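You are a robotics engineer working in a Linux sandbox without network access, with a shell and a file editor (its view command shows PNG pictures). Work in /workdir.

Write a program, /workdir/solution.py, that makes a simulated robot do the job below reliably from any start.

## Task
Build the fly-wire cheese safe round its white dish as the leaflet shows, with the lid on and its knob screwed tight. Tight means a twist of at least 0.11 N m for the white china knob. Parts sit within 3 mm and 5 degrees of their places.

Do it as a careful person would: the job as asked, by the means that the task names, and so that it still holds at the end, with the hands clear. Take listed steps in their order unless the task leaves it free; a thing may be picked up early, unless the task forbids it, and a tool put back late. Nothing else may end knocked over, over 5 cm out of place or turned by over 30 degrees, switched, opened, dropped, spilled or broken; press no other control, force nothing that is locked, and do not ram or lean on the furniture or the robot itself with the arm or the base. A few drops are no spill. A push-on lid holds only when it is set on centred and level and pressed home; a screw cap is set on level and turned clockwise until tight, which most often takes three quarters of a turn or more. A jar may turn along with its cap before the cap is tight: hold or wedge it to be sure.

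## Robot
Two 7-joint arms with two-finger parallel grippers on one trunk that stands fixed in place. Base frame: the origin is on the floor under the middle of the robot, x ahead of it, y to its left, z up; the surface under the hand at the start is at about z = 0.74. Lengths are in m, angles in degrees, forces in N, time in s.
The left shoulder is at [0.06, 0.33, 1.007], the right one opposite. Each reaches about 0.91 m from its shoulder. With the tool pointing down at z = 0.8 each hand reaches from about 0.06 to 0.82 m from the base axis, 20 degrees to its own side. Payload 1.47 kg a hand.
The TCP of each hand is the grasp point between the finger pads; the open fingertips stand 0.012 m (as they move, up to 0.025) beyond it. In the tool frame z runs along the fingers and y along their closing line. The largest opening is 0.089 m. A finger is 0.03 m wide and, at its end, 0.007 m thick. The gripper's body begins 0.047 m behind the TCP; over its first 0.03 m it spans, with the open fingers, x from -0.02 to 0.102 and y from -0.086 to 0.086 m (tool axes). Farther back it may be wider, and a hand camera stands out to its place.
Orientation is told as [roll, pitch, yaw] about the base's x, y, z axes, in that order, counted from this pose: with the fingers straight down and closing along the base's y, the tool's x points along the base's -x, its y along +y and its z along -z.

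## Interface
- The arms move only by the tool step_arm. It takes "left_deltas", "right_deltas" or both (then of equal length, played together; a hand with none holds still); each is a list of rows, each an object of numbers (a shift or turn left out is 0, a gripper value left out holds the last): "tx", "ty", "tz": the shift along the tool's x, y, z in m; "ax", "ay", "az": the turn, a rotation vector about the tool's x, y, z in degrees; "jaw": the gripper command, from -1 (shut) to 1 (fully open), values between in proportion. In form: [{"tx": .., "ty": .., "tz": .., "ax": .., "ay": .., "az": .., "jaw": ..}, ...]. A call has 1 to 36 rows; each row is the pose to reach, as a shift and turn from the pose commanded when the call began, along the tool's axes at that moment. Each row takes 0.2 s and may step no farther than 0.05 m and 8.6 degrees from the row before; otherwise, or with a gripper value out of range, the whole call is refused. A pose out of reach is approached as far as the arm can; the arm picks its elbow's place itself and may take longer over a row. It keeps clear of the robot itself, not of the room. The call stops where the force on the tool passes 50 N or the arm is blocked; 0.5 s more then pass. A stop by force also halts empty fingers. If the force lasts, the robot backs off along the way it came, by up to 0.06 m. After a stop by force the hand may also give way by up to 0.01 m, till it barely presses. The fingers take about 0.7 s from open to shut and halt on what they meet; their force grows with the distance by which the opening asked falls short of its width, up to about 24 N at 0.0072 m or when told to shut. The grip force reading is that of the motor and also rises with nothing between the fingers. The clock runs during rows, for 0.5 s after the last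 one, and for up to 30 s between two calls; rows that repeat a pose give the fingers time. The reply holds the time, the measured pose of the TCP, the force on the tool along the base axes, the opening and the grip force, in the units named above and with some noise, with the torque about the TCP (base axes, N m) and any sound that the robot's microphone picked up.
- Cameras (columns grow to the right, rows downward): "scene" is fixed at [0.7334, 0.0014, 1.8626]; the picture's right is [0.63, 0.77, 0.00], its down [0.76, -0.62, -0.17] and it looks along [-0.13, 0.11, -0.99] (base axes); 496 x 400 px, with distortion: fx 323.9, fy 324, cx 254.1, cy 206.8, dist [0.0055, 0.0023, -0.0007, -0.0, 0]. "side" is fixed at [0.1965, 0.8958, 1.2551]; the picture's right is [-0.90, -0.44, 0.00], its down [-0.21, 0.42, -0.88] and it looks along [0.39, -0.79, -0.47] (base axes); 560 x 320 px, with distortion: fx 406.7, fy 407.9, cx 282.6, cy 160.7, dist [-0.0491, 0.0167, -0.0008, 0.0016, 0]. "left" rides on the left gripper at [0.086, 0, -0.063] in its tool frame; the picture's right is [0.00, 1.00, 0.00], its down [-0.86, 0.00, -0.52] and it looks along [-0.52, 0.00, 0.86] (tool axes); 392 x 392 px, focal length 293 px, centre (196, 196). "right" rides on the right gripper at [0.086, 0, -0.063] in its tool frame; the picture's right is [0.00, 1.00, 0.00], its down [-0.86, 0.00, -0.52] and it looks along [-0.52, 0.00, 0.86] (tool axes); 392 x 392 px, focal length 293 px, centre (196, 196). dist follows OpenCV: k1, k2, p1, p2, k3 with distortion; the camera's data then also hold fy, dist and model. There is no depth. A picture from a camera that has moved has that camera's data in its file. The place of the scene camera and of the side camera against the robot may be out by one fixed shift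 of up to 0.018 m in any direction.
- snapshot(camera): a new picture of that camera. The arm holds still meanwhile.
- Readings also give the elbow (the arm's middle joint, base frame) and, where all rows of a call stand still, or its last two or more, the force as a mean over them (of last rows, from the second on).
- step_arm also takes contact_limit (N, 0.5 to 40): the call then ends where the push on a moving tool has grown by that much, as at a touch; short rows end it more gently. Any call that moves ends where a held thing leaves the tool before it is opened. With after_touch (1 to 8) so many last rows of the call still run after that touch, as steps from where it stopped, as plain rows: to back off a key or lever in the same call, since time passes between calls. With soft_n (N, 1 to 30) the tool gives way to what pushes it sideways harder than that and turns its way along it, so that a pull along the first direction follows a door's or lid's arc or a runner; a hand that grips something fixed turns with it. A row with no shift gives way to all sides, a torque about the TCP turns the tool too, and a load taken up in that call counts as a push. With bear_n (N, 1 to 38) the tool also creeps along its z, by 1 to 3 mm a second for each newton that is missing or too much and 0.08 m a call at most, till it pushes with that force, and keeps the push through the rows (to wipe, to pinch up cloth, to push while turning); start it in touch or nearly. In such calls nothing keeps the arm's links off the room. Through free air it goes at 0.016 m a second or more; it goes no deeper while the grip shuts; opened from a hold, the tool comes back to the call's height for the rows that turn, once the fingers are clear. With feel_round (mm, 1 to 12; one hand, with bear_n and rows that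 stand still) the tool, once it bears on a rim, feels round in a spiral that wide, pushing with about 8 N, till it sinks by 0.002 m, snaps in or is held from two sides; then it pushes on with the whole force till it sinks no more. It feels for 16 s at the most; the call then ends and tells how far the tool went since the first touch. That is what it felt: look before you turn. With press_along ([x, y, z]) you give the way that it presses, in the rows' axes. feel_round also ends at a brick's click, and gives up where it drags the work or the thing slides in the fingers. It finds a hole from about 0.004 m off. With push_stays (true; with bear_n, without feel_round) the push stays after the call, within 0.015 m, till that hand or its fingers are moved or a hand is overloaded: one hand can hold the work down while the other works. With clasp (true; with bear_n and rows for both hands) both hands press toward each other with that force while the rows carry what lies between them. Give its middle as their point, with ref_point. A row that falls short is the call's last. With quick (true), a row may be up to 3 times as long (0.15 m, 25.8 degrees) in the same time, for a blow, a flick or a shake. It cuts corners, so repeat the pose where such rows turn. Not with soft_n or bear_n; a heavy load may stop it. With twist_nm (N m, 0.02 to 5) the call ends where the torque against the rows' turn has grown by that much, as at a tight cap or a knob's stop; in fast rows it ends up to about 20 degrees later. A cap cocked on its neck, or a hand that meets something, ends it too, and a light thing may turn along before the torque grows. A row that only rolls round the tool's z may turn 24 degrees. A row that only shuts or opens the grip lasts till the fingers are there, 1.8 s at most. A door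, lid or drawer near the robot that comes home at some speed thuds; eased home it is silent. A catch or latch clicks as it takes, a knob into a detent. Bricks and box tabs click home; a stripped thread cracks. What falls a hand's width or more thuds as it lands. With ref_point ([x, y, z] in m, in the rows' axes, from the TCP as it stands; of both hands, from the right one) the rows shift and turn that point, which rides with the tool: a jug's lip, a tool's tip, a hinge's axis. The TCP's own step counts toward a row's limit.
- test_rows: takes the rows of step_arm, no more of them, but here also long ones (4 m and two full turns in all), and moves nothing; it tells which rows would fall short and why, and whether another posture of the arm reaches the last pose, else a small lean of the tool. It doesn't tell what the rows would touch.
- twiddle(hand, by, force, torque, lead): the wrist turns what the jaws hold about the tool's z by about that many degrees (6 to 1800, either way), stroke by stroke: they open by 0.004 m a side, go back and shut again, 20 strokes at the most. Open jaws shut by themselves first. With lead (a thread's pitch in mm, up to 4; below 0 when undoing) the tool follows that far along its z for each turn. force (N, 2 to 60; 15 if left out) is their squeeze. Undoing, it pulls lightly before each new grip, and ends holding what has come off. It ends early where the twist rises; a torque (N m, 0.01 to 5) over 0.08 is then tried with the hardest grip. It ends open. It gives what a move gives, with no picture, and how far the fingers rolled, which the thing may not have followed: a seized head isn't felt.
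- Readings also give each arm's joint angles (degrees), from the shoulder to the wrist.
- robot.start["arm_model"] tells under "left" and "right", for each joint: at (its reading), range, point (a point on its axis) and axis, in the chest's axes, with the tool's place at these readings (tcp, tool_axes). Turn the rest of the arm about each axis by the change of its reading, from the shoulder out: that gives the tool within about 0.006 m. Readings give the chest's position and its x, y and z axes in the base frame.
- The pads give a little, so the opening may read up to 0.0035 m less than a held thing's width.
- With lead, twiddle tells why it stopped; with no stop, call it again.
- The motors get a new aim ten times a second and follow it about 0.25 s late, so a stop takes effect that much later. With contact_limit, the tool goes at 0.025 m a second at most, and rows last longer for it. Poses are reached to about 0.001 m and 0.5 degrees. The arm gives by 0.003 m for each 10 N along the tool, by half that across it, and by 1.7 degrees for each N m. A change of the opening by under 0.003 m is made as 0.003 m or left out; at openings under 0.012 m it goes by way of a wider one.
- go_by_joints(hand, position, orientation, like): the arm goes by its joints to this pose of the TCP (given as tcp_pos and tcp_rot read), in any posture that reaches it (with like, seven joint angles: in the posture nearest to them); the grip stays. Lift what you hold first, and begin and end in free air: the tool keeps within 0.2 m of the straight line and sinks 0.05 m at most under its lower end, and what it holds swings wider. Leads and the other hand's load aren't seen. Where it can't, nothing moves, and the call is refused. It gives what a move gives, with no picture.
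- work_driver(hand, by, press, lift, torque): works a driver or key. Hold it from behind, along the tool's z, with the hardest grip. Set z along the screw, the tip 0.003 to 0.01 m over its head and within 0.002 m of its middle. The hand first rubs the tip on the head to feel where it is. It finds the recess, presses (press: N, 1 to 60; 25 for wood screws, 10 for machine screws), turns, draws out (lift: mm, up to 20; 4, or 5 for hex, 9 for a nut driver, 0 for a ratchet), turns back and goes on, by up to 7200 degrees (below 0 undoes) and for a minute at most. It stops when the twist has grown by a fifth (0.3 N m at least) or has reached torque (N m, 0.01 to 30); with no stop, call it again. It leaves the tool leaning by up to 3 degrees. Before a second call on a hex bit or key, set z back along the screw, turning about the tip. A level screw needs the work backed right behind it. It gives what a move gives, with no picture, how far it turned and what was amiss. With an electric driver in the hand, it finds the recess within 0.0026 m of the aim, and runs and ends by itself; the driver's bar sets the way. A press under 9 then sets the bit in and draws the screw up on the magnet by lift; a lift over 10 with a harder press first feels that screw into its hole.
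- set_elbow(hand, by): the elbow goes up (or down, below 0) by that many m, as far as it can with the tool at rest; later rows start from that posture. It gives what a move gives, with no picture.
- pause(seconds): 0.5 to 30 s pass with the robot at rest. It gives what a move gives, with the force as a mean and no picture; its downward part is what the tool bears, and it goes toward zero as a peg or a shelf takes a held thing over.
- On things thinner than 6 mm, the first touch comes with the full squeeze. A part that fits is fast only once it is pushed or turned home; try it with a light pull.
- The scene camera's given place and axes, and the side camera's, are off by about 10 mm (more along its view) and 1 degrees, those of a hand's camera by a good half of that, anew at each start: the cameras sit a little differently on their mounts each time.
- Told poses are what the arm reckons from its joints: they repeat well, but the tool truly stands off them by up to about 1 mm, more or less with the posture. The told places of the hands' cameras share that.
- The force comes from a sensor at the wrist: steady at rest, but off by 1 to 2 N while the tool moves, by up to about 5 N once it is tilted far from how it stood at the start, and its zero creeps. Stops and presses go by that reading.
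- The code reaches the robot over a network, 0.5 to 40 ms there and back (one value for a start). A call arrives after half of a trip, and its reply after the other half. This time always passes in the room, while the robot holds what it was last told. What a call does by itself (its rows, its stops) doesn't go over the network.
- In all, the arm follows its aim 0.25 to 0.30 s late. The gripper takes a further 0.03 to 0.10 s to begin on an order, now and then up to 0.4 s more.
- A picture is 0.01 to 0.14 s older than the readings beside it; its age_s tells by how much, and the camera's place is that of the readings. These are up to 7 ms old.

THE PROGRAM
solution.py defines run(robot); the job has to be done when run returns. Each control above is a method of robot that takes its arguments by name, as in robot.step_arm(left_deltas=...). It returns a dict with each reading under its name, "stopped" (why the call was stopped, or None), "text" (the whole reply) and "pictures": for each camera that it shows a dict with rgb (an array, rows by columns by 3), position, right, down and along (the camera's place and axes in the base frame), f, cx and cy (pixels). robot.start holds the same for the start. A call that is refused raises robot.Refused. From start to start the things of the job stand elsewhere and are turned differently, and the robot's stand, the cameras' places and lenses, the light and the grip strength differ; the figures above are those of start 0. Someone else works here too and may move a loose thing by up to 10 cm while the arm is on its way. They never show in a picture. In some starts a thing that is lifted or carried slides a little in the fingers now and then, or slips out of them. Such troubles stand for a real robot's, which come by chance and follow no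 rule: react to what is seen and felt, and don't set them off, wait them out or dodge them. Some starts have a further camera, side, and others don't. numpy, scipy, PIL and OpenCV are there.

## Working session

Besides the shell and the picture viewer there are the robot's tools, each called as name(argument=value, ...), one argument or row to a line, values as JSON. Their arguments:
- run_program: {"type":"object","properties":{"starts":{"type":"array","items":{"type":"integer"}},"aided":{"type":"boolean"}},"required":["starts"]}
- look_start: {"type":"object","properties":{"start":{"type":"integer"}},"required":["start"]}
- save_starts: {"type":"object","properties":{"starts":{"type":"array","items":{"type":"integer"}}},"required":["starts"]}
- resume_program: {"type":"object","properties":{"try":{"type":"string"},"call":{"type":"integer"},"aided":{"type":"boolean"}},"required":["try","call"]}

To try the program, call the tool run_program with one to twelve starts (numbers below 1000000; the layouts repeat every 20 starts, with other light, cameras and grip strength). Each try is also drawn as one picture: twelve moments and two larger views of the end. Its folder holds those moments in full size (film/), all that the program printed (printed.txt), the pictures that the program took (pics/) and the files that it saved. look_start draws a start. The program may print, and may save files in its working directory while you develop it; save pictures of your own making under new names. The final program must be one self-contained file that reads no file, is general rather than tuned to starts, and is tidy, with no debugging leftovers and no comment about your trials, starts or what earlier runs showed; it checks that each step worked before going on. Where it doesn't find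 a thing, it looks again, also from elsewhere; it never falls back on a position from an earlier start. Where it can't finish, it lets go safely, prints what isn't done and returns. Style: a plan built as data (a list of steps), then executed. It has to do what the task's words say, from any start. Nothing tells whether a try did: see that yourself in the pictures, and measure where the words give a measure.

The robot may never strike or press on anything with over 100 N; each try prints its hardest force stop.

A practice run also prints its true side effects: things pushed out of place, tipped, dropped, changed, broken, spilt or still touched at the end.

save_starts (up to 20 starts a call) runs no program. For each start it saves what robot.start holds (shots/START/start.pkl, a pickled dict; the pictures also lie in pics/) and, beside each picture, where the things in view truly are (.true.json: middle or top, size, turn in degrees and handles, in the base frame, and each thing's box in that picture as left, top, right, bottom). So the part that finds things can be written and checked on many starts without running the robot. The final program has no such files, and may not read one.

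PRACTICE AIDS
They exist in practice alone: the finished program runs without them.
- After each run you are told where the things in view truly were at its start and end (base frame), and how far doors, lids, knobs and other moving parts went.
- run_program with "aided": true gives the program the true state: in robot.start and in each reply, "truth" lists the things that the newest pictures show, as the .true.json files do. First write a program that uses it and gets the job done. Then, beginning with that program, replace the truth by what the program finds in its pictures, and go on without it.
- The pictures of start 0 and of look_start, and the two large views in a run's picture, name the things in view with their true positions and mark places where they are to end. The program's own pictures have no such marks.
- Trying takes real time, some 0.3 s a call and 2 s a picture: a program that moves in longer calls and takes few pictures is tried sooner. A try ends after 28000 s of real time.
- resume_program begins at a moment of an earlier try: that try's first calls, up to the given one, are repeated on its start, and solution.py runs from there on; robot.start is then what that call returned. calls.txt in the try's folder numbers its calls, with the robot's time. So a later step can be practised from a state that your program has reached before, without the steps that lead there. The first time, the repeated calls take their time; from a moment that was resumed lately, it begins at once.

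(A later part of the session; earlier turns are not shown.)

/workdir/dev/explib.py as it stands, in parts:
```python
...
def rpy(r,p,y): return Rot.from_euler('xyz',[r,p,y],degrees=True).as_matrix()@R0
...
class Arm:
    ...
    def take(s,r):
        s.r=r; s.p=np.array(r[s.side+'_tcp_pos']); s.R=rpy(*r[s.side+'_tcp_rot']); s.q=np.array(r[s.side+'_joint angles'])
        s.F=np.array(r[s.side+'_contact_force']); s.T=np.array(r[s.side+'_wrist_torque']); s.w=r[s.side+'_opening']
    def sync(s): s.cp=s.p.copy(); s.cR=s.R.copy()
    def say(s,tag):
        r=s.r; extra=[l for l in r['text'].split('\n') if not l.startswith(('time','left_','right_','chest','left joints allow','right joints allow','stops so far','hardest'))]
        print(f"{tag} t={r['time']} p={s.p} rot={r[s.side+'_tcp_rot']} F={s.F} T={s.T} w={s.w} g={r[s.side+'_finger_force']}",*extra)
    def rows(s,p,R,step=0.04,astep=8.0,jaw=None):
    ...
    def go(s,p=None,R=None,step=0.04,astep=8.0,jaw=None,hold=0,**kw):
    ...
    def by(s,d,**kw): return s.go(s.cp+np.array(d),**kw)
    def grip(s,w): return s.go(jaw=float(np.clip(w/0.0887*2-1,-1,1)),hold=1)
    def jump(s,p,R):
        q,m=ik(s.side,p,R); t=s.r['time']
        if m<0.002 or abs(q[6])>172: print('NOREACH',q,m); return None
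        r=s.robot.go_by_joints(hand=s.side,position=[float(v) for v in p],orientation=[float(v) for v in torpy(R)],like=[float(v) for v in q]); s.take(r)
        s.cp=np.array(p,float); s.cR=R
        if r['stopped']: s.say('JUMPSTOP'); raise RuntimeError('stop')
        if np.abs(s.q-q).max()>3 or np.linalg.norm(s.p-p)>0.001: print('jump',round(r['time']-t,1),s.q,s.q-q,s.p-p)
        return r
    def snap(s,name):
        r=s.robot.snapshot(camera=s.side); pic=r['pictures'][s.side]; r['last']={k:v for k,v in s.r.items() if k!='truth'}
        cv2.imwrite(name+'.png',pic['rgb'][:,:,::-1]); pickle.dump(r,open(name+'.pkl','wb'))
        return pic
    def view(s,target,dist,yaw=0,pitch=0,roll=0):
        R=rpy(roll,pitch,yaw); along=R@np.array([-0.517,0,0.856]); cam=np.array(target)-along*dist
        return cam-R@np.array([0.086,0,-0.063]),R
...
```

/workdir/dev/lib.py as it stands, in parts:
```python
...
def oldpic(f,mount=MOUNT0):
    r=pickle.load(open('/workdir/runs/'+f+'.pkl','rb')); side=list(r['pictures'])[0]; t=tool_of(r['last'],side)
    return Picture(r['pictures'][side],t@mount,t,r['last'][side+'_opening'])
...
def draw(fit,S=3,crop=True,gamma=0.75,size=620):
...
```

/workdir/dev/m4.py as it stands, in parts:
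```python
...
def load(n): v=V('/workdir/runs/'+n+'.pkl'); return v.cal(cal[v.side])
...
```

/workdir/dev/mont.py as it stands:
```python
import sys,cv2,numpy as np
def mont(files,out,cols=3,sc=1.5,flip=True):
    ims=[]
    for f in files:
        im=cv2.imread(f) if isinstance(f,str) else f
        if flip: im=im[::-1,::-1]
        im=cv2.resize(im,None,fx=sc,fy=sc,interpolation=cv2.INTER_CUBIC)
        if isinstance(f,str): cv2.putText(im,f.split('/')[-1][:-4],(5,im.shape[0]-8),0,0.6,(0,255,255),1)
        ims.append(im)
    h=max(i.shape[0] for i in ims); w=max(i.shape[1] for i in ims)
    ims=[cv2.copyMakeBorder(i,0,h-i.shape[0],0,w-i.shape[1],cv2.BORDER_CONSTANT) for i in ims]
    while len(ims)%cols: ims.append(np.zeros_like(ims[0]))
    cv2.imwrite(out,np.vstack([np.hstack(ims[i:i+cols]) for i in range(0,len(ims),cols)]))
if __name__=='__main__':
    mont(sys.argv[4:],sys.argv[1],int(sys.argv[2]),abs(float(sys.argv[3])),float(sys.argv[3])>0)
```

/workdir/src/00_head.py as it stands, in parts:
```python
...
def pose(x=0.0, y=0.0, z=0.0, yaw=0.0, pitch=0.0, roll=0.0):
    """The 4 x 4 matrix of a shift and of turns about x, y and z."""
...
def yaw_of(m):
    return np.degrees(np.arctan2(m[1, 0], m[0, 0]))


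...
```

View /workdir/pics/lay.png

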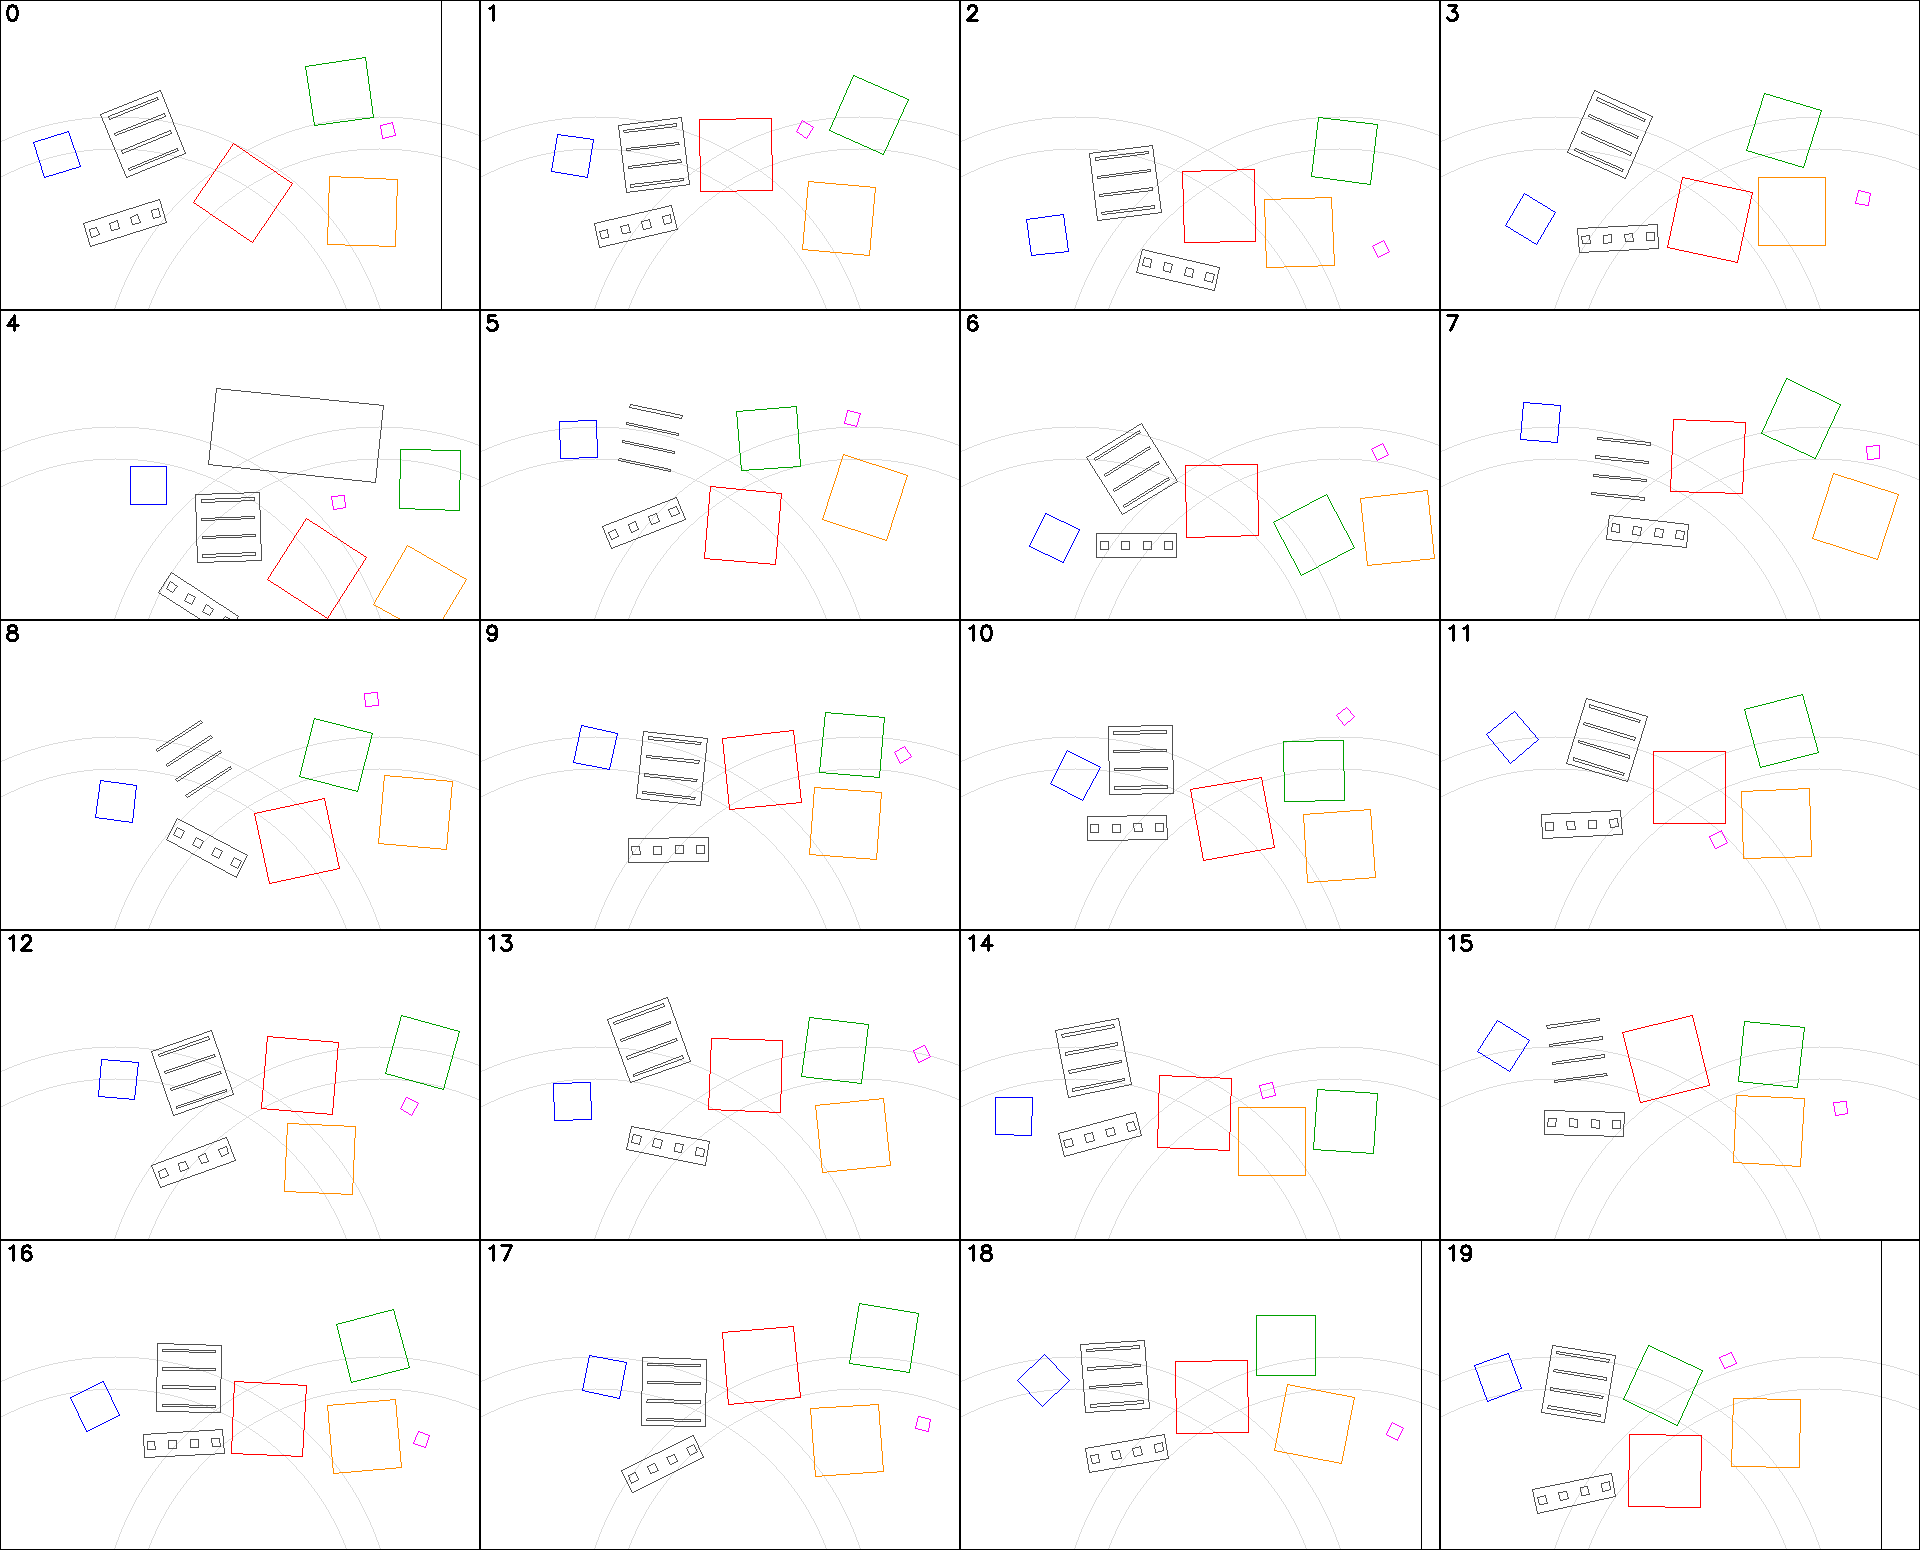

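```bash
cd /workdir/dev; python3 c1.py | head -4; cat > /tmp/f1.py <<'E'
import sys; sys.path.insert(0,'/workdir/dev')
from lib import *
M=pickle.load(open('/workdir/dev/mount3.pkl','rb'))
def fit(names,side,shape,p0,d=[.002,.002,.0005,1.5],cover=()):
    ps=[oldpic('004_start3/'+n,M[side]) for n in names]
    f=Fit(lambda x:[(p,p.camera,SHAPES[shape],p0@pose(*x)) for p in ps],d,cover); P=p0@pose(*f.x)
    print(shape,P[:3,3],round(yaw_of(P),2),round(f.support,2),f.count,f.error*[1e3,1e3,1e3,1]); return f
ims=[]
for (x,y,a) in((.449,.254,-87),(.451,.2,3),(.454,.146,-87),(.457,.092,-177)):
    f=fit([f'posts{i}' for i in range(5)],'left','post',pose(x,y,.762,a))
ims+=draw(f)[:2]
for (x,y) in((.649,.222),(.691,.203),(.733,.185),(.775,.166)):
    f=fit([f'panels{i}' for i in range(4)],'left','panel',pose(x,y,.746,-114))
ims+=draw(f)[:2]
f=fit([f'dish{i}' for i in range(3)],'left','dish',pose(.502,.393,.74,0)); ims+=draw(f)[:1]
f=fit([f'frame{i}' for i in range(4)],'right','frame',pose(.52,-.262,.74,-90)); ims+=draw(f)[:1]
f=fit([f'lid{i}' for i in range(5)],'right','lid',pose(.723,-.242,.74,163)); ims+=draw(f)[:1]
f=fit([f'knob{i}' for i in range(3)],'right','knob',pose(.553,-.441,.74,0)); ims+=draw(f)[:1]
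H=480; rows=[]
for i in range(0,8,4):
    r=np.zeros((H,4*H,3),np.uint8)
    for j,im in enumerate(ims[i:i+4]):
        s=H/max(im.shape[:2]); im=cv2.resize(im,None,fx=s,fy=s,interpolation=cv2.INTER_AREA)[:H,:H]; r[:im.shape[0],j*H:j*H+im.shape[1]]=im
    rows.append(r)
cv2.imwrite('/workdir/pics/a.png',np.vstack(rows))
E
python3 /tmp/f1.py
```

```text
right [ 1.1187 -0.3089 -0.0057  0.0462 -0.0071 -0.5513 -0.0063 -0.0964  0.0214 -2.4139] 0.9945211 0.27620410919189453
right [ 0.7895  2.2469 -2.342   0.0449  0.056  -0.2127 -0.0715 -0.1825  0.0195 -0.    ] 0.9384855 0.23621892929077148
left [ 7.525   1.5215 -4.0553 -0.1582  0.0824  0.2847 -0.1651 -0.3884  0.0376  1.2837] 0.9980302 0.22725415229797363
left [ 7.5128  1.1659 -2.8224 -0.1558  0.0845  0.2875 -0.1709 -0.3775  0.034   0.    ] 0.9980315 0.21959948539733887
post [0.4488 0.2538 0.7627] -87.16 0.93 682 [0.0489 0.0491 0.0976 0.2813]
post [0.4514 0.1998 0.7626] 2.68 0.9 623 [0.0508 0.046  0.1076 0.2837]
post [0.4538 0.1457 0.7627] -87.07 0.88 726 [0.0357 0.0491 0.1122 0.2531]
post [0.4563 0.0916 0.7627] -177.76 0.95 609 [0.0497 0.0383 0.1092 0.2636]
panel [0.6489 0.2216 0.7462] -114.21 0.74 622 [0.0726 0.0406 0.0937 0.0569]
panel [0.691  0.2029 0.7463] -114.12 0.75 596 [0.0951 0.0456 0.1073 0.0576]
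panel [0.7328 0.1837 0.7465] -114.1 0.71 623 [0.0879 0.0576 0.1052 0.0621]
panel [0.7753 0.165  0.7459] -114.15 0.68 591 [0.0756 0.0735 0.1418 0.0687]
dish [0.5019 0.3919 0.7398] -0.0 0.57 219 [0.0751 0.0783 0.1248 1.5   ]
frame [ 0.5194 -0.2622  0.7399] -90.26 0.94 1145 [0.0363 0.0342 0.0573 0.0291]
lid [ 0.7224 -0.2432  0.7404] 162.52 0.76 886 [0.0529 0.0397 0.0573 0.0435]
knob [ 0.5529 -0.4416  0.7397] 0.0 0.71 158 [0.1006 0.0984 0.1074 1.5   ]
```

View /workdir/pics/a.png

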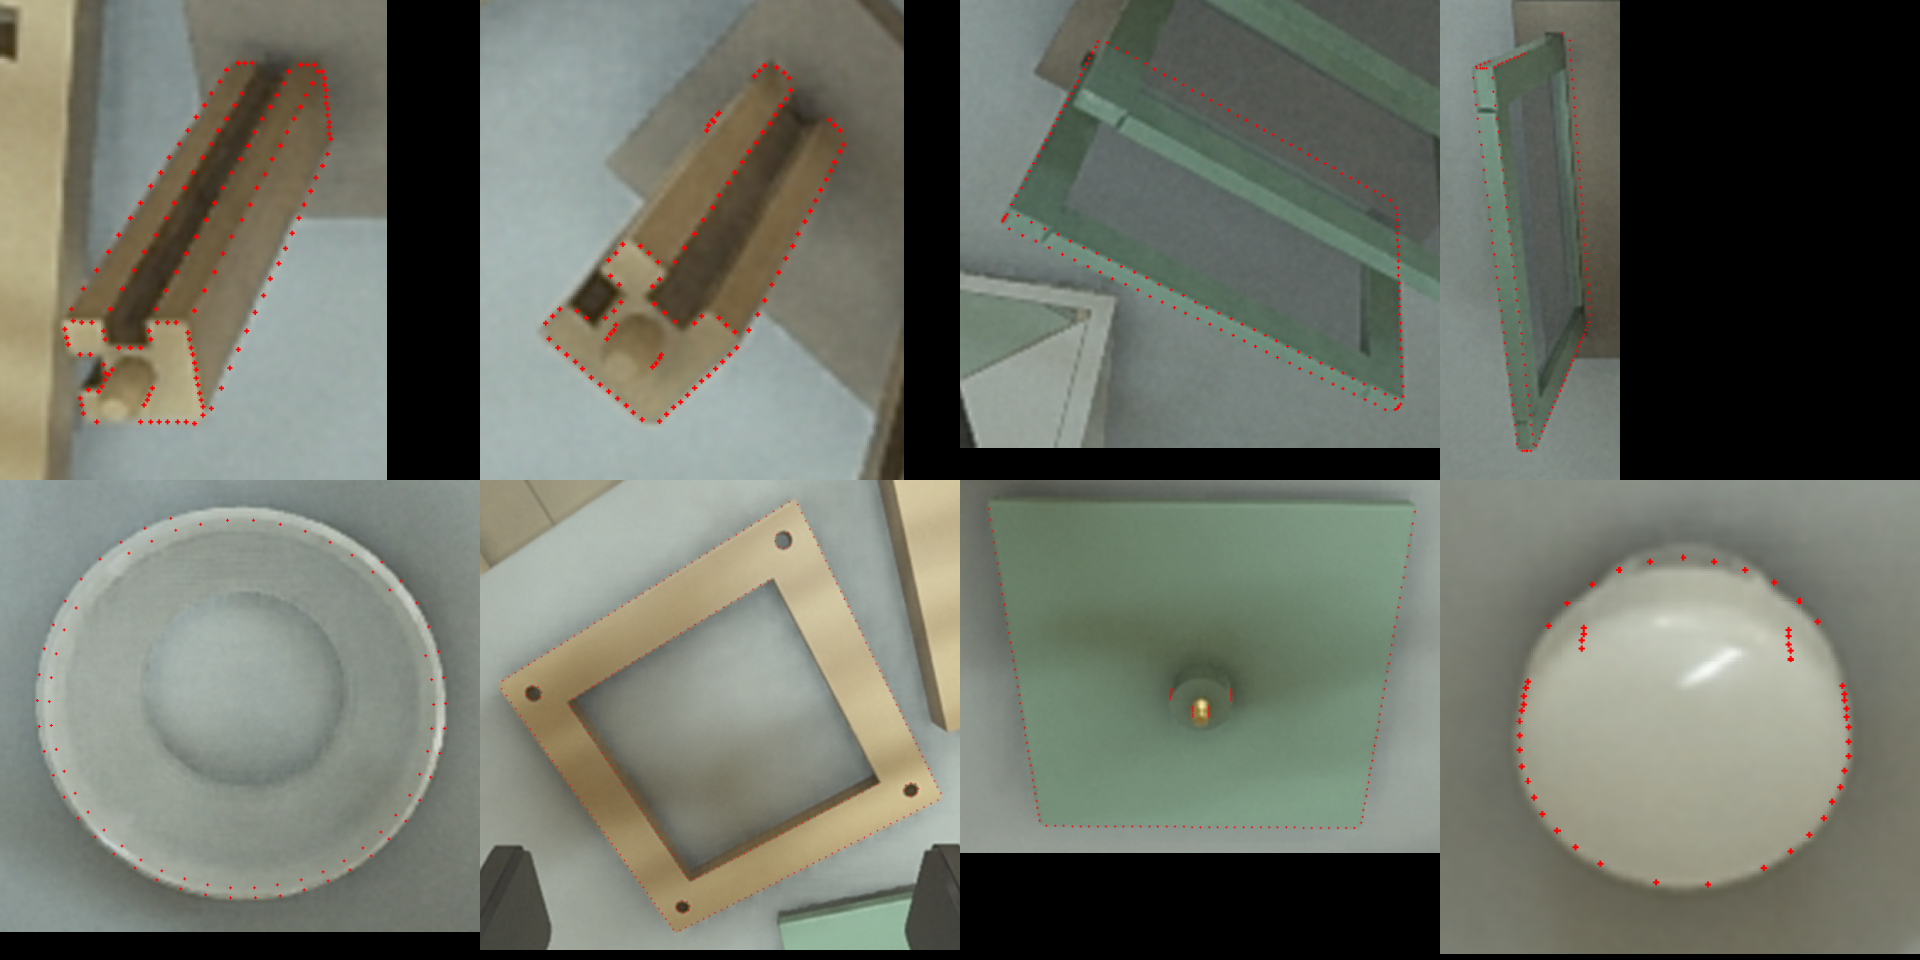

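```bash
cd /workdir; cat > dev/expB.py <<'E'
def ang(a): return np.array([np.cos(np.radians(a)),np.sin(np.radians(a)),0])
B=np.array([0.49867,-0.05625,0]); BY=-101.97
def settle(A,p,M,n=3,tag=''):
    for i in range(n):
        A.take(A.robot.pause(seconds=0.5))
        e=p-A.p; er=Rot.from_matrix(M@A.R.T)
        print('   settle',tag,np.round(e*1000,1),np.round(er.as_rotvec(degrees=True),2))
        if np.abs(e).max()<0.00025 and er.magnitude()<0.003: break
        A.go(A.cp+e,er.as_matrix()@A.cR)
def lookat(A,c,name,d=0.25,yaw=None,pitch=-10):
    P,M=A.view(c,d,yaw=yaw,pitch=pitch); A.jump(P,M); A.take(A.robot.pause(seconds=0.5)); A.snap(name)
def run(robot):
    L=Arm(robot,'left'); R=Arm(robot,'right')
    R.jump([0.3,-0.33,1.0],rpy(0,0,-90))
    # dish: pinch at +y side, tool leaning with the wall
    c=np.array([0.5019,0.3919,0]); L.grip(0.022)
    M=rpy(0,0,180); M=Rot.from_rotvec([-20,0,0],degrees=True).as_matrix()@M
    z=M[:,2]; tip=np.array([0,0.0415,0.757]); p=c+tip-z*0.0253
    L.jump(p-z*0.08,M); L.go(p,step=0.02); L.say('dish at'); L.snap('dish0'); L.grip(0); L.say('dish grip'); L.snap('dish1')
    L.go(p+[0,0,0.02],step=0.005); L.say('dish up'); L.snap('dish2'); L.go(p+[0,0,0.2]); L.snap('dish3')
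    q=p-c+B+[0,0,0.016]
    L.go(q+[0,0,0.19]); L.go(q+[0,0,0.02]); L.take(robot.pause(seconds=0.5)); L.snap('dish4'); L.go(q-[0,0,0.004],step=0.002,contact_limit=3); L.say('dish down'); L.snap('dish5')
    L.grip(0.022); L.say('dish open'); L.go(L.cp-z*0.06); L.by([0,0,0.12]); lookat(L,B+[0,0,0.77],'dish6',yaw=140)
    posts=[(0.4563,0.0916,-177.5),(0.4538,0.1457,-87.2),(0.4514,0.1998,2.7),(0.4488,0.2538,-87.2)]
    L.grip(0.035)
    # corner k has yaw BY+90k
    for (x,y,a),k,g in zip(posts,(2,3,1,0),(180,90,90,90)):
        pass
    def pick(a,ga):
        best=None
        for j in range(-4,5):
            y0=a+90*j; y1=ga+90*j
            for w in(-360,0,360):
                if 10<y0<320 and -10<y1+w<290:
                    cst=abs(y0-170)+abs(y1+w-140)
                    if best is None or cst<best[0]: best=(cst,y0,y1+w)
        return best[1:]
    for i,((x,y,a),k) in enumerate(zip(posts,(1,2,0,3))):
        ga=BY+90*k; h=B+ang(ga+225)*0.072*2**.5
        y0,y1=pick(a,ga); p=np.array([x,y,0]); M0=rpy(0,0,y0); M1=rpy(0,0,y1); print('post',i,y0,y1,h)
        L.jump(p+[0,0,0.95],M0); L.go(p+[0,0,0.866],step=0.02); settle(L,p+[0,0,0.866],M0); L.grip(0); L.say('grip'); g=L.p-p
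        L.by([0,0,0.02],step=0.005); L.by([0,0,0.14]); L.jump(h+[0,0,1.03],M1); L.go(h+[0,0,0.889],step=0.03); settle(L,h+[0,0,0.889],M1); L.snap(f'post{i}a')
        L.go(L.cp-[0,0,0.026],step=0.002,contact_limit=4); L.say('post in')
        r=robot.step_arm(left_deltas=[{}]*8,bear_n=15,**({'feel_round':3} if L.p[2]>0.875 else {})); L.take(r); L.sync(); L.say('bear')
        L.snap(f'post{i}b')
        if i<2:
            L.by([0,0,0.004],step=0.001,hold=2); L.say('pull')
            L.by([0,0,-0.006],step=0.001,contact_limit=10); L.say('push')
        L.grip(0.035); L.say('open'); L.by([0,0,0.1])
        lookat(L,B+[0,0,0.82],f'post{i}c',yaw=140,d=0.28)
    lookat(L,B+[0,0,0.82],f'posts_a',yaw=90,d=0.26); lookat(L,B+[0,0,0.82],f'posts_b',yaw=200,d=0.26,pitch=0)
E
cat dev/explib.py dev/expB.py > solution.py
```

```text
(no output)
```

run_program(
  starts=[3],
  aided=true,
)

```text
start 3: the program ran to its end; ended at 187 s after 141 calls; force stops 0; side effects: none; picture: runs/008_start3/film.png
truly, at the start (base frame, m): oak safe base middle [0.499, -0.056, 0.751], turned -102.0 degrees; grooved corner post middle [0.449, 0.254, 0.811], turned -87.0 degrees; fly-wire panel middle [0.649, 0.222, 0.798], turned -114.0 degrees; grooved corner post middle [0.451, 0.2, 0.811], turned 3.0 degrees; fly-wire panel middle [0.691, 0.203, 0.798], turned -114.0 degrees; grooved corner post middle [0.454, 0.146, 0.811], turned -87.0 degrees; fly-wire panel middle [0.733, 0.185, 0.798], turned -114.0 degrees; grooved corner post middle [0.457, 0.092, 0.811], turned -177.0 degrees; fly-wire panel middle [0.775, 0.166, 0.798], turned -114.0 degrees; white cheese dish middle [0.502, 0.393, 0.754], turned -31.0 degrees; square top frame middle [0.52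, -0.262, 0.747], turned -90.0 degrees; green safe lid middle [0.723, -0.242, 0.759], turned 163.0 degrees; white china knob middle [0.553, -0.441, 0.754], turned -10.0 degrees; post rack middle [0.453, 0.173, 0.751], turned -87.0 degrees; panel rack middle [0.712, 0.194, 0.75], turned -114.0 degrees
truly, at the end (base frame, m): oak safe base middle [0.499, -0.056, 0.751], turned -102.0 degrees; grooved corner post middle [0.585, 0.0, 0.811], turned 168.0 degrees; fly-wire panel middle [0.649, 0.222, 0.798], turned -114.0 degrees; grooved corner post middle [0.443, 0.029, 0.811], turned -102.0 degrees; fly-wire panel middle [0.691, 0.203, 0.798], turned -114.0 degrees; grooved corner post middle [0.554, -0.141, 0.827], turned -24.0 degrees; fly-wire panel middle [0.733, 0.185, 0.798], turned -114.0 degrees; grooved corner post middle [0.414, -0.112, 0.811], turned -12.0 degrees; fly-wire panel middle [0.775, 0.166, 0.798], turned -114.0 degrees; white cheese dish middle [0.498, -0.056, 0.77], turned -32.0 degrees; square top frame middle [0.52, -0.262, 0.747], turned -90.0 degrees; green safe lid middle [0.723, -0.242, 0.759], turned 163.0 degrees; white china knob middle [0.553, -0.441, 0.754], turned -10.0 degrees; post rack middle [0.452, 0.173, 0.751], turned -87.0 degrees; panel rack middle [0.712, 0.194, 0.75], turned -114.0 degrees; cheese safe leaflet middle [0.964, -0.093, 0.873], turned -91.0 degrees
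3  0.6] [-0.08 -0.39  0.33]
STOP/short t=143.6 p=[0.4429 0.0293 0.8661] rot=[-0.2, 0.4, 78.2] F=[-0.3  0.4  1.1] T=[0.01 0.05 0.  ] w=0.02 g=26.7 stopped in row 14 (left hand): the force on the tool changed by as much as was asked; the commanded pose now lies on the row's line, as far along as the tool got
post in t=143.6 p=[0.4429 0.0293 0.8661] rot=[-0.2, 0.4, 78.2] F=[-0.3  0.4  1.1] T=[0.01 0.05 0.  ] w=0.02 g=26.7 stopped in row 14 (left hand): the force on the tool changed by as much as was asked; the commanded pose now lies on the row's line, as far along as the tool got
bear t=145.7 p=[0.4437 0.0281 0.866 ] rot=[-0.2, 0.4, 78.1] F=[-3.2  2.5 14.1] T=[0.19 0.27 0.01] w=0.02 g=27.3
open t=147.3 p=[0.4434 0.0282 0.866 ] rot=[-0.2, 0.4, 78.1] F=[0.2 0.  0. ] T=[ 0.    0.03 -0.01] w=0.0352 g=0.0
STOP/short t=148.4 p=[0.4424 0.0296 0.9575] rot=[-0.2, 0.4, 78.2] F=[ 0.   0.2 -0.2] T=[-0.03  0.    0.  ] w=0.0352 g=0.0
NOREACH [ 41.1073  59.7391   0.      23.1104   0.2012 107.1486   1.1498] -0.033331342437946776
post 3 182.8 78.02999999999997 [ 0.584  -0.0007  0.    ]
   settle  [ 0.2 -0.2 -0.2] [ 0.09  0.1  -0.1 ]
   settle  [ 0.2 -0.2 -0.2] [ 0.09  0.1  -0.1 ]
   settle  [ 0.1  0.7 -0.3] [ 0.09  0.1  -0.1 ]
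grip t=159.8 p=[0.4499 0.254  0.8652] rot=[-0.4, -0.4, -177.6] F=[ 0.4 -0.1  0.3] T=[-0.02  0.05  0.01] w=0.02 g=27.0
   settle  [-0.2  0.2 -0.2] [-0.06  0.22 -0.17]
   settle  [-0.3  0.2 -0.1] [ 0.03 -0.31  0.33]
   settle  [ 0.3 -0.   0. ] [ 0.04  0.2  -0.17]
STOP/short t=175.6 p=[ 0.5839 -0.0012  0.8655] rot=[-0.2, -0.1, 78.2] F=[0.4 0.1 0.7] T=[-0.02  0.06  0.  ] w=0.02 g=27.3 stopped in row 14 (left hand): the force on the tool changed by as much as was asked; the commanded pose now lies on the row's line, as far along as the tool got
post in t=175.6 p=[ 0.5839 -0.0012  0.8655] rot=[-0.2, -0.1, 78.2] F=[0.4 0.1 0.7] T=[-0.02  0.06  0.  ] w=0.02 g=27.3 stopped in row 14 (left hand): the force on the tool changed by as much as was asked; the commanded pose now lies on the row's line, as far along as the tool got
bear t=177.7 p=[ 0.5851 -0.0018  0.8651] rot=[0.1, 0.0, 78.2] F=[-3.3  2.3 14.7] T=[0.19 0.32 0.01] w=0.02 g=26.5
open t=179.3 p=[ 0.5862 -0.0016  0.8652] rot=[0.2, 0.0, 78.2] F=[0.4 0.1 0.2] T=[-0.02  0.05  0.  ] w=0.0352 g=0.2
STOP/short t=180.4 p=[ 0.584  -0.0007  0.9537] rot=[0.2, 0.0, 78.2] F=[ 0.3  0.  -0.1] T=[0.   0.04 0.  ] w=0.0352 g=0.0
NOREACH [ 41.1073  59.7391   0.      23.1104   0.2012 107.1486   1.1498] -0.033331342437946776
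```

```bash
cd /workdir; sed 's/stopped in row \([0-9]*\).*/STOP row \1/' runs/008_start3/printed.txt | grep -v '^STOP/short' | cut -c1-330; cd runs/008_start3; python3 ../../dev/mont.py ../../pics/a.png 4 1.2 dish1.png dish2.png dish4.png dish5.png post0a.png post0b.png post1a.png post1b.png post2a.png post2b.png post3a.png posts_b.png
```

```text
dish at t=7.6 p=[0.5015 0.4419 0.7811] rot=[20.1, 0.1, -180.0] F=[-0.2  0.   0.7] T=[ 0.05 -0.03  0.01] w=0.0216 g=0.1
dish grip t=8.8 p=[0.5012 0.4419 0.7803] rot=[20.0, 0.0, -180.0] F=[-0.1 -0.2  0.5] T=[ 0.1  -0.01  0.01] w=0.0072 g=27.0
dish up t=10.3 p=[0.502  0.4428 0.8008] rot=[20.0, 0.0, -179.9] F=[-0.1  0.  -0.8] T=[0.06 0.   0.  ] w=0.0072 g=27.0
dish down t=20.5 p=[ 0.4982 -0.0062  0.7963] rot=[20.0, 0.0, -179.9] F=[ 0.  -0.2  0.9] T=[ 0.13 -0.04  0.02] w=0.0072 g=26.7 STOP row 13
dish open t=21.6 p=[ 0.4982 -0.0062  0.7962] rot=[20.0, 0.0, -179.9] F=[-0.3 -0.4  0.7] T=[ 0.08 -0.03  0.01] w=0.0216 g=0.0
post 0 92.5 258.03 [ 0.4133 -0.1118  0.    ]
   settle  [ 0.3  0.2 -0.3] [-0.09 -0.2   0.1 ]
   settle  [-0.3  0.1 -0.2] [-0.11  0.3   0.1 ]
   settle  [-0.1 -0.6  0.2] [ 0.41 -0.18 -0.4 ]
grip t=38.4 p=[0.4562 0.0914 0.8659] rot=[-0.3, 0.0, 92.4] F=[-0.1 -0.4  0.3] T=[ 0.02 -0.01  0.  ] w=0.02 g=27.0
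   settle  [ 0.2 -0.1  0.3] [-0.1   0.02  0.23]
   settle  [0.2 0.  0.4] [-0.1   0.02 -0.27]
   settle  [ 0.2 -0.1 -0.6] [-0.1   0.02 -0.27]
post in t=54.5 p=[ 0.4143 -0.1118  0.881 ] rot=[0.1, -0.3, -102.2] F=[-0.1  0.5  0.5] T=[0.03 0.   0.  ] w=0.02 g=26.9 STOP row 7
bear t=58.0 p=[ 0.415  -0.1119  0.8656] rot=[-0.5, -0.8, -102.3] F=[-0.2  0.   0.8] T=[0.03 0.05 0.  ] w=0.02 g=26.6 the left tool went since the first touch: [0.0004, 0.0003, -0.0152] STOP row 8
pull t=60.0 p=[ 0.4149 -0.1117  0.8691] rot=[-0.4, -0.8, -102.2] F=[ 0.1 -0.1 -0.1] T=[0.01 0.01 0.  ] w=0.02 g=26.8
push t=61.9 p=[ 0.4149 -0.112   0.8653] rot=[-0.5, -0.7, -102.2] F=[-0.9  1.1  3.9] T=[0.07 0.06 0.01] w=0.02 g=27.4
open t=63.5 p=[ 0.4148 -0.1119  0.8653] rot=[-0.4, -0.8, -102.2] F=[0.  0.  0.2] T=[0.   0.01 0.  ] w=0.0352 g=0.2
NOREACH [ 41.1073  59.7391   0.      23.1104   0.2012 107.1486   1.1498] -0.033331342437946776
post 1 272.8 78.02999999999997 [ 0.5542 -0.1416  0.    ]
jump 2.1 [ 25.1  -5.3   0.1 125.6  -0.1  59.8 118. ] [ 0.0202  0.1894  0.1    -0.3248 -0.1     0.2354  0.1202] [-0.0002 -0.0014  0.0006]
   settle  [ 0.   0.5 -0.4] [-0.1 -0.1  0.1]
   settle  [-0.1 -0.6 -0.2] [-0.1 -0.1  0.1]
   settle  [0.  0.4 0.4] [ 0.09  0.2  -0.1 ]
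grip t=76.6 p=[0.4537 0.1462 0.8656] rot=[0.2, -0.1, -87.0] F=[ 0.1 -0.1  0.2] T=[0.02 0.02 0.  ] w=0.02 g=27.4
NOREACH [ 43.6622  55.7558   0.      23.1104  -0.     101.1338 -58.3078] -0.015609168732181877
   settle  [ 0.5 -0.3 -0.3] [ -0.27   0.31 165.13]
   settle  [-0.3 -0.  -0.1] [ -0.     0.26 102.43]
   settle  [-0.3 -0.1 -0.1] [ -0.     0.26 102.43]
post in t=91.6 p=[ 0.5541 -0.1415  0.8817] rot=[-0.1, -0.2, -24.4] F=[0.  0.2 0.4] T=[-0.03  0.06  0.01] w=0.02 g=26.9 STOP row 7
bear t=108.7 p=[ 0.5539 -0.1402  0.8798] rot=[-0.4, -0.2, -25.9] F=[-1.9 -0.6  8.8] T=[-0.04  0.21  0.02] w=0.02 g=26.5 left hand out of reach, approached as far as the arm can: row 8 (row 8: joint 7 at its end (1 is at the shoulder); short by 0.0 m and 0.0 degrees) the left tool went since the first touch: [-0.0002, 0.0013, -0.
pull t=110.7 p=[ 0.554  -0.1403  0.8798] rot=[-0.4, -0.1, -25.1] F=[-0.5 -1.4  2.9] T=[-0.18  0.09  0.  ] w=0.02 g=27.2
push t=112.6 p=[ 0.5541 -0.1403  0.8797] rot=[-0.4, -0.1, -25.0] F=[-1.7 -0.9  9.7] T=[-0.08  0.18  0.03] w=0.02 g=26.2
open t=114.1 p=[ 0.5538 -0.1405  0.8798] rot=[-0.3, -0.1, -25.1] F=[0.2 0.  0. ] T=[0.   0.03 0.  ] w=0.0352 g=0.0
NOREACH [ 41.1073  59.7391   0.      23.1104   0.2012 107.1486   1.1498] -0.033331342437946776
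post 2 182.7 78.03 [0.4432 0.0291 0.    ]
jump 3.9 [ 21.5  -9.8  -3.1 130.3  -0.4  59.4  21.3] [ 3.1002 -0.0724 -3.1    -0.0308 -0.4     0.0032  0.2002] [0.0003 0.     0.0008]
   settle  [ 0.3 -0.5 -0.7] [ 0.2   0.01 -0.1 ]
   settle  [-0.8  0.6  0.3] [-0.3  -0.01 -0.1 ]
   settle  [ 0.4 -0.1  0.3] [0.2  0.01 0.4 ]
grip t=128.0 p=[0.4514 0.1996 0.8661] rot=[-0.2, 0.0, -177.0] F=[-0.1  0.1  0.1] T=[-0.04  0.02  0.  ] w=0.02 g=26.6
jump 2.4 [ 33.    1.6   5.3 104.6  -0.3  73.8 -63.6] [-5.1408 -0.0036  5.3    -0.0429 -0.3     0.0465  0.2292] [-0.0003 -0.0004  0.0008]
   settle  [ 0.4  0.  -0.4] [-0.08  0.12 -0.07]
   settle  [-0.7  0.  -0.4] [-0.08  0.12 -0.07]
   settle  [-0.   0.3  0.6] [-0.08 -0.39  0.33]
post in t=143.6 p=[0.4429 0.0293 0.8661] rot=[-0.2, 0.4, 78.2] F=[-0.3  0.4  1.1] T=[0.01 0.05 0.  ] w=0.02 g=26.7 STOP row 14
bear t=145.7 p=[0.4437 0.0281 0.866 ] rot=[-0.2, 0.4, 78.1] F=[-3.2  2.5 14.1] T=[0.19 0.27 0.01] w=0.02 g=27.3
open t=147.3 p=[0.4434 0.0282 0.866 ] rot=[-0.2, 0.4, 78.1] F=[0.2 0.  0. ] T=[ 0.    0.03 -0.01] w=0.0352 g=0.0
NOREACH [ 41.1073  59.7391   0.      23.1104   0.2012 107.1486   1.1498] -0.033331342437946776
post 3 182.8 78.02999999999997 [ 0.584  -0.0007  0.    ]
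   settle  [ 0.2 -0.2 -0.2] [ 0.09  0.1  -0.1 ]
   settle  [ 0.2 -0.2 -0.2] [ 0.09  0.1  -0.1 ]
   settle  [ 0.1  0.7 -0.3] [ 0.09  0.1  -0.1 ]
grip t=159.8 p=[0.4499 0.254  0.8652] rot=[-0.4, -0.4, -177.6] F=[ 0.4 -0.1  0.3] T=[-0.02  0.05  0.01] w=0.02 g=27.0
   settle  [-0.2  0.2 -0.2] [-0.06  0.22 -0.17]
   settle  [-0.3  0.2 -0.1] [ 0.03 -0.31  0.33]
   settle  [ 0.3 -0.   0. ] [ 0.04  0.2  -0.17]
post in t=175.6 p=[ 0.5839 -0.0012  0.8655] rot=[-0.2, -0.1, 78.2] F=[0.4 0.1 0.7] T=[-0.02  0.06  0.  ] w=0.02 g=27.3 STOP row 14
bear t=177.7 p=[ 0.5851 -0.0018  0.8651] rot=[0.1, 0.0, 78.2] F=[-3.3  2.3 14.7] T=[0.19 0.32 0.01] w=0.02 g=26.5
open t=179.3 p=[ 0.5862 -0.0016  0.8652] rot=[0.2, 0.0, 78.2] F=[0.4 0.1 0.2] T=[-0.02  0.05  0.  ] w=0.0352 g=0.2
NOREACH [ 41.1073  59.7391   0.      23.1104   0.2012 107.1486   1.1498] -0.033331342437946776
```

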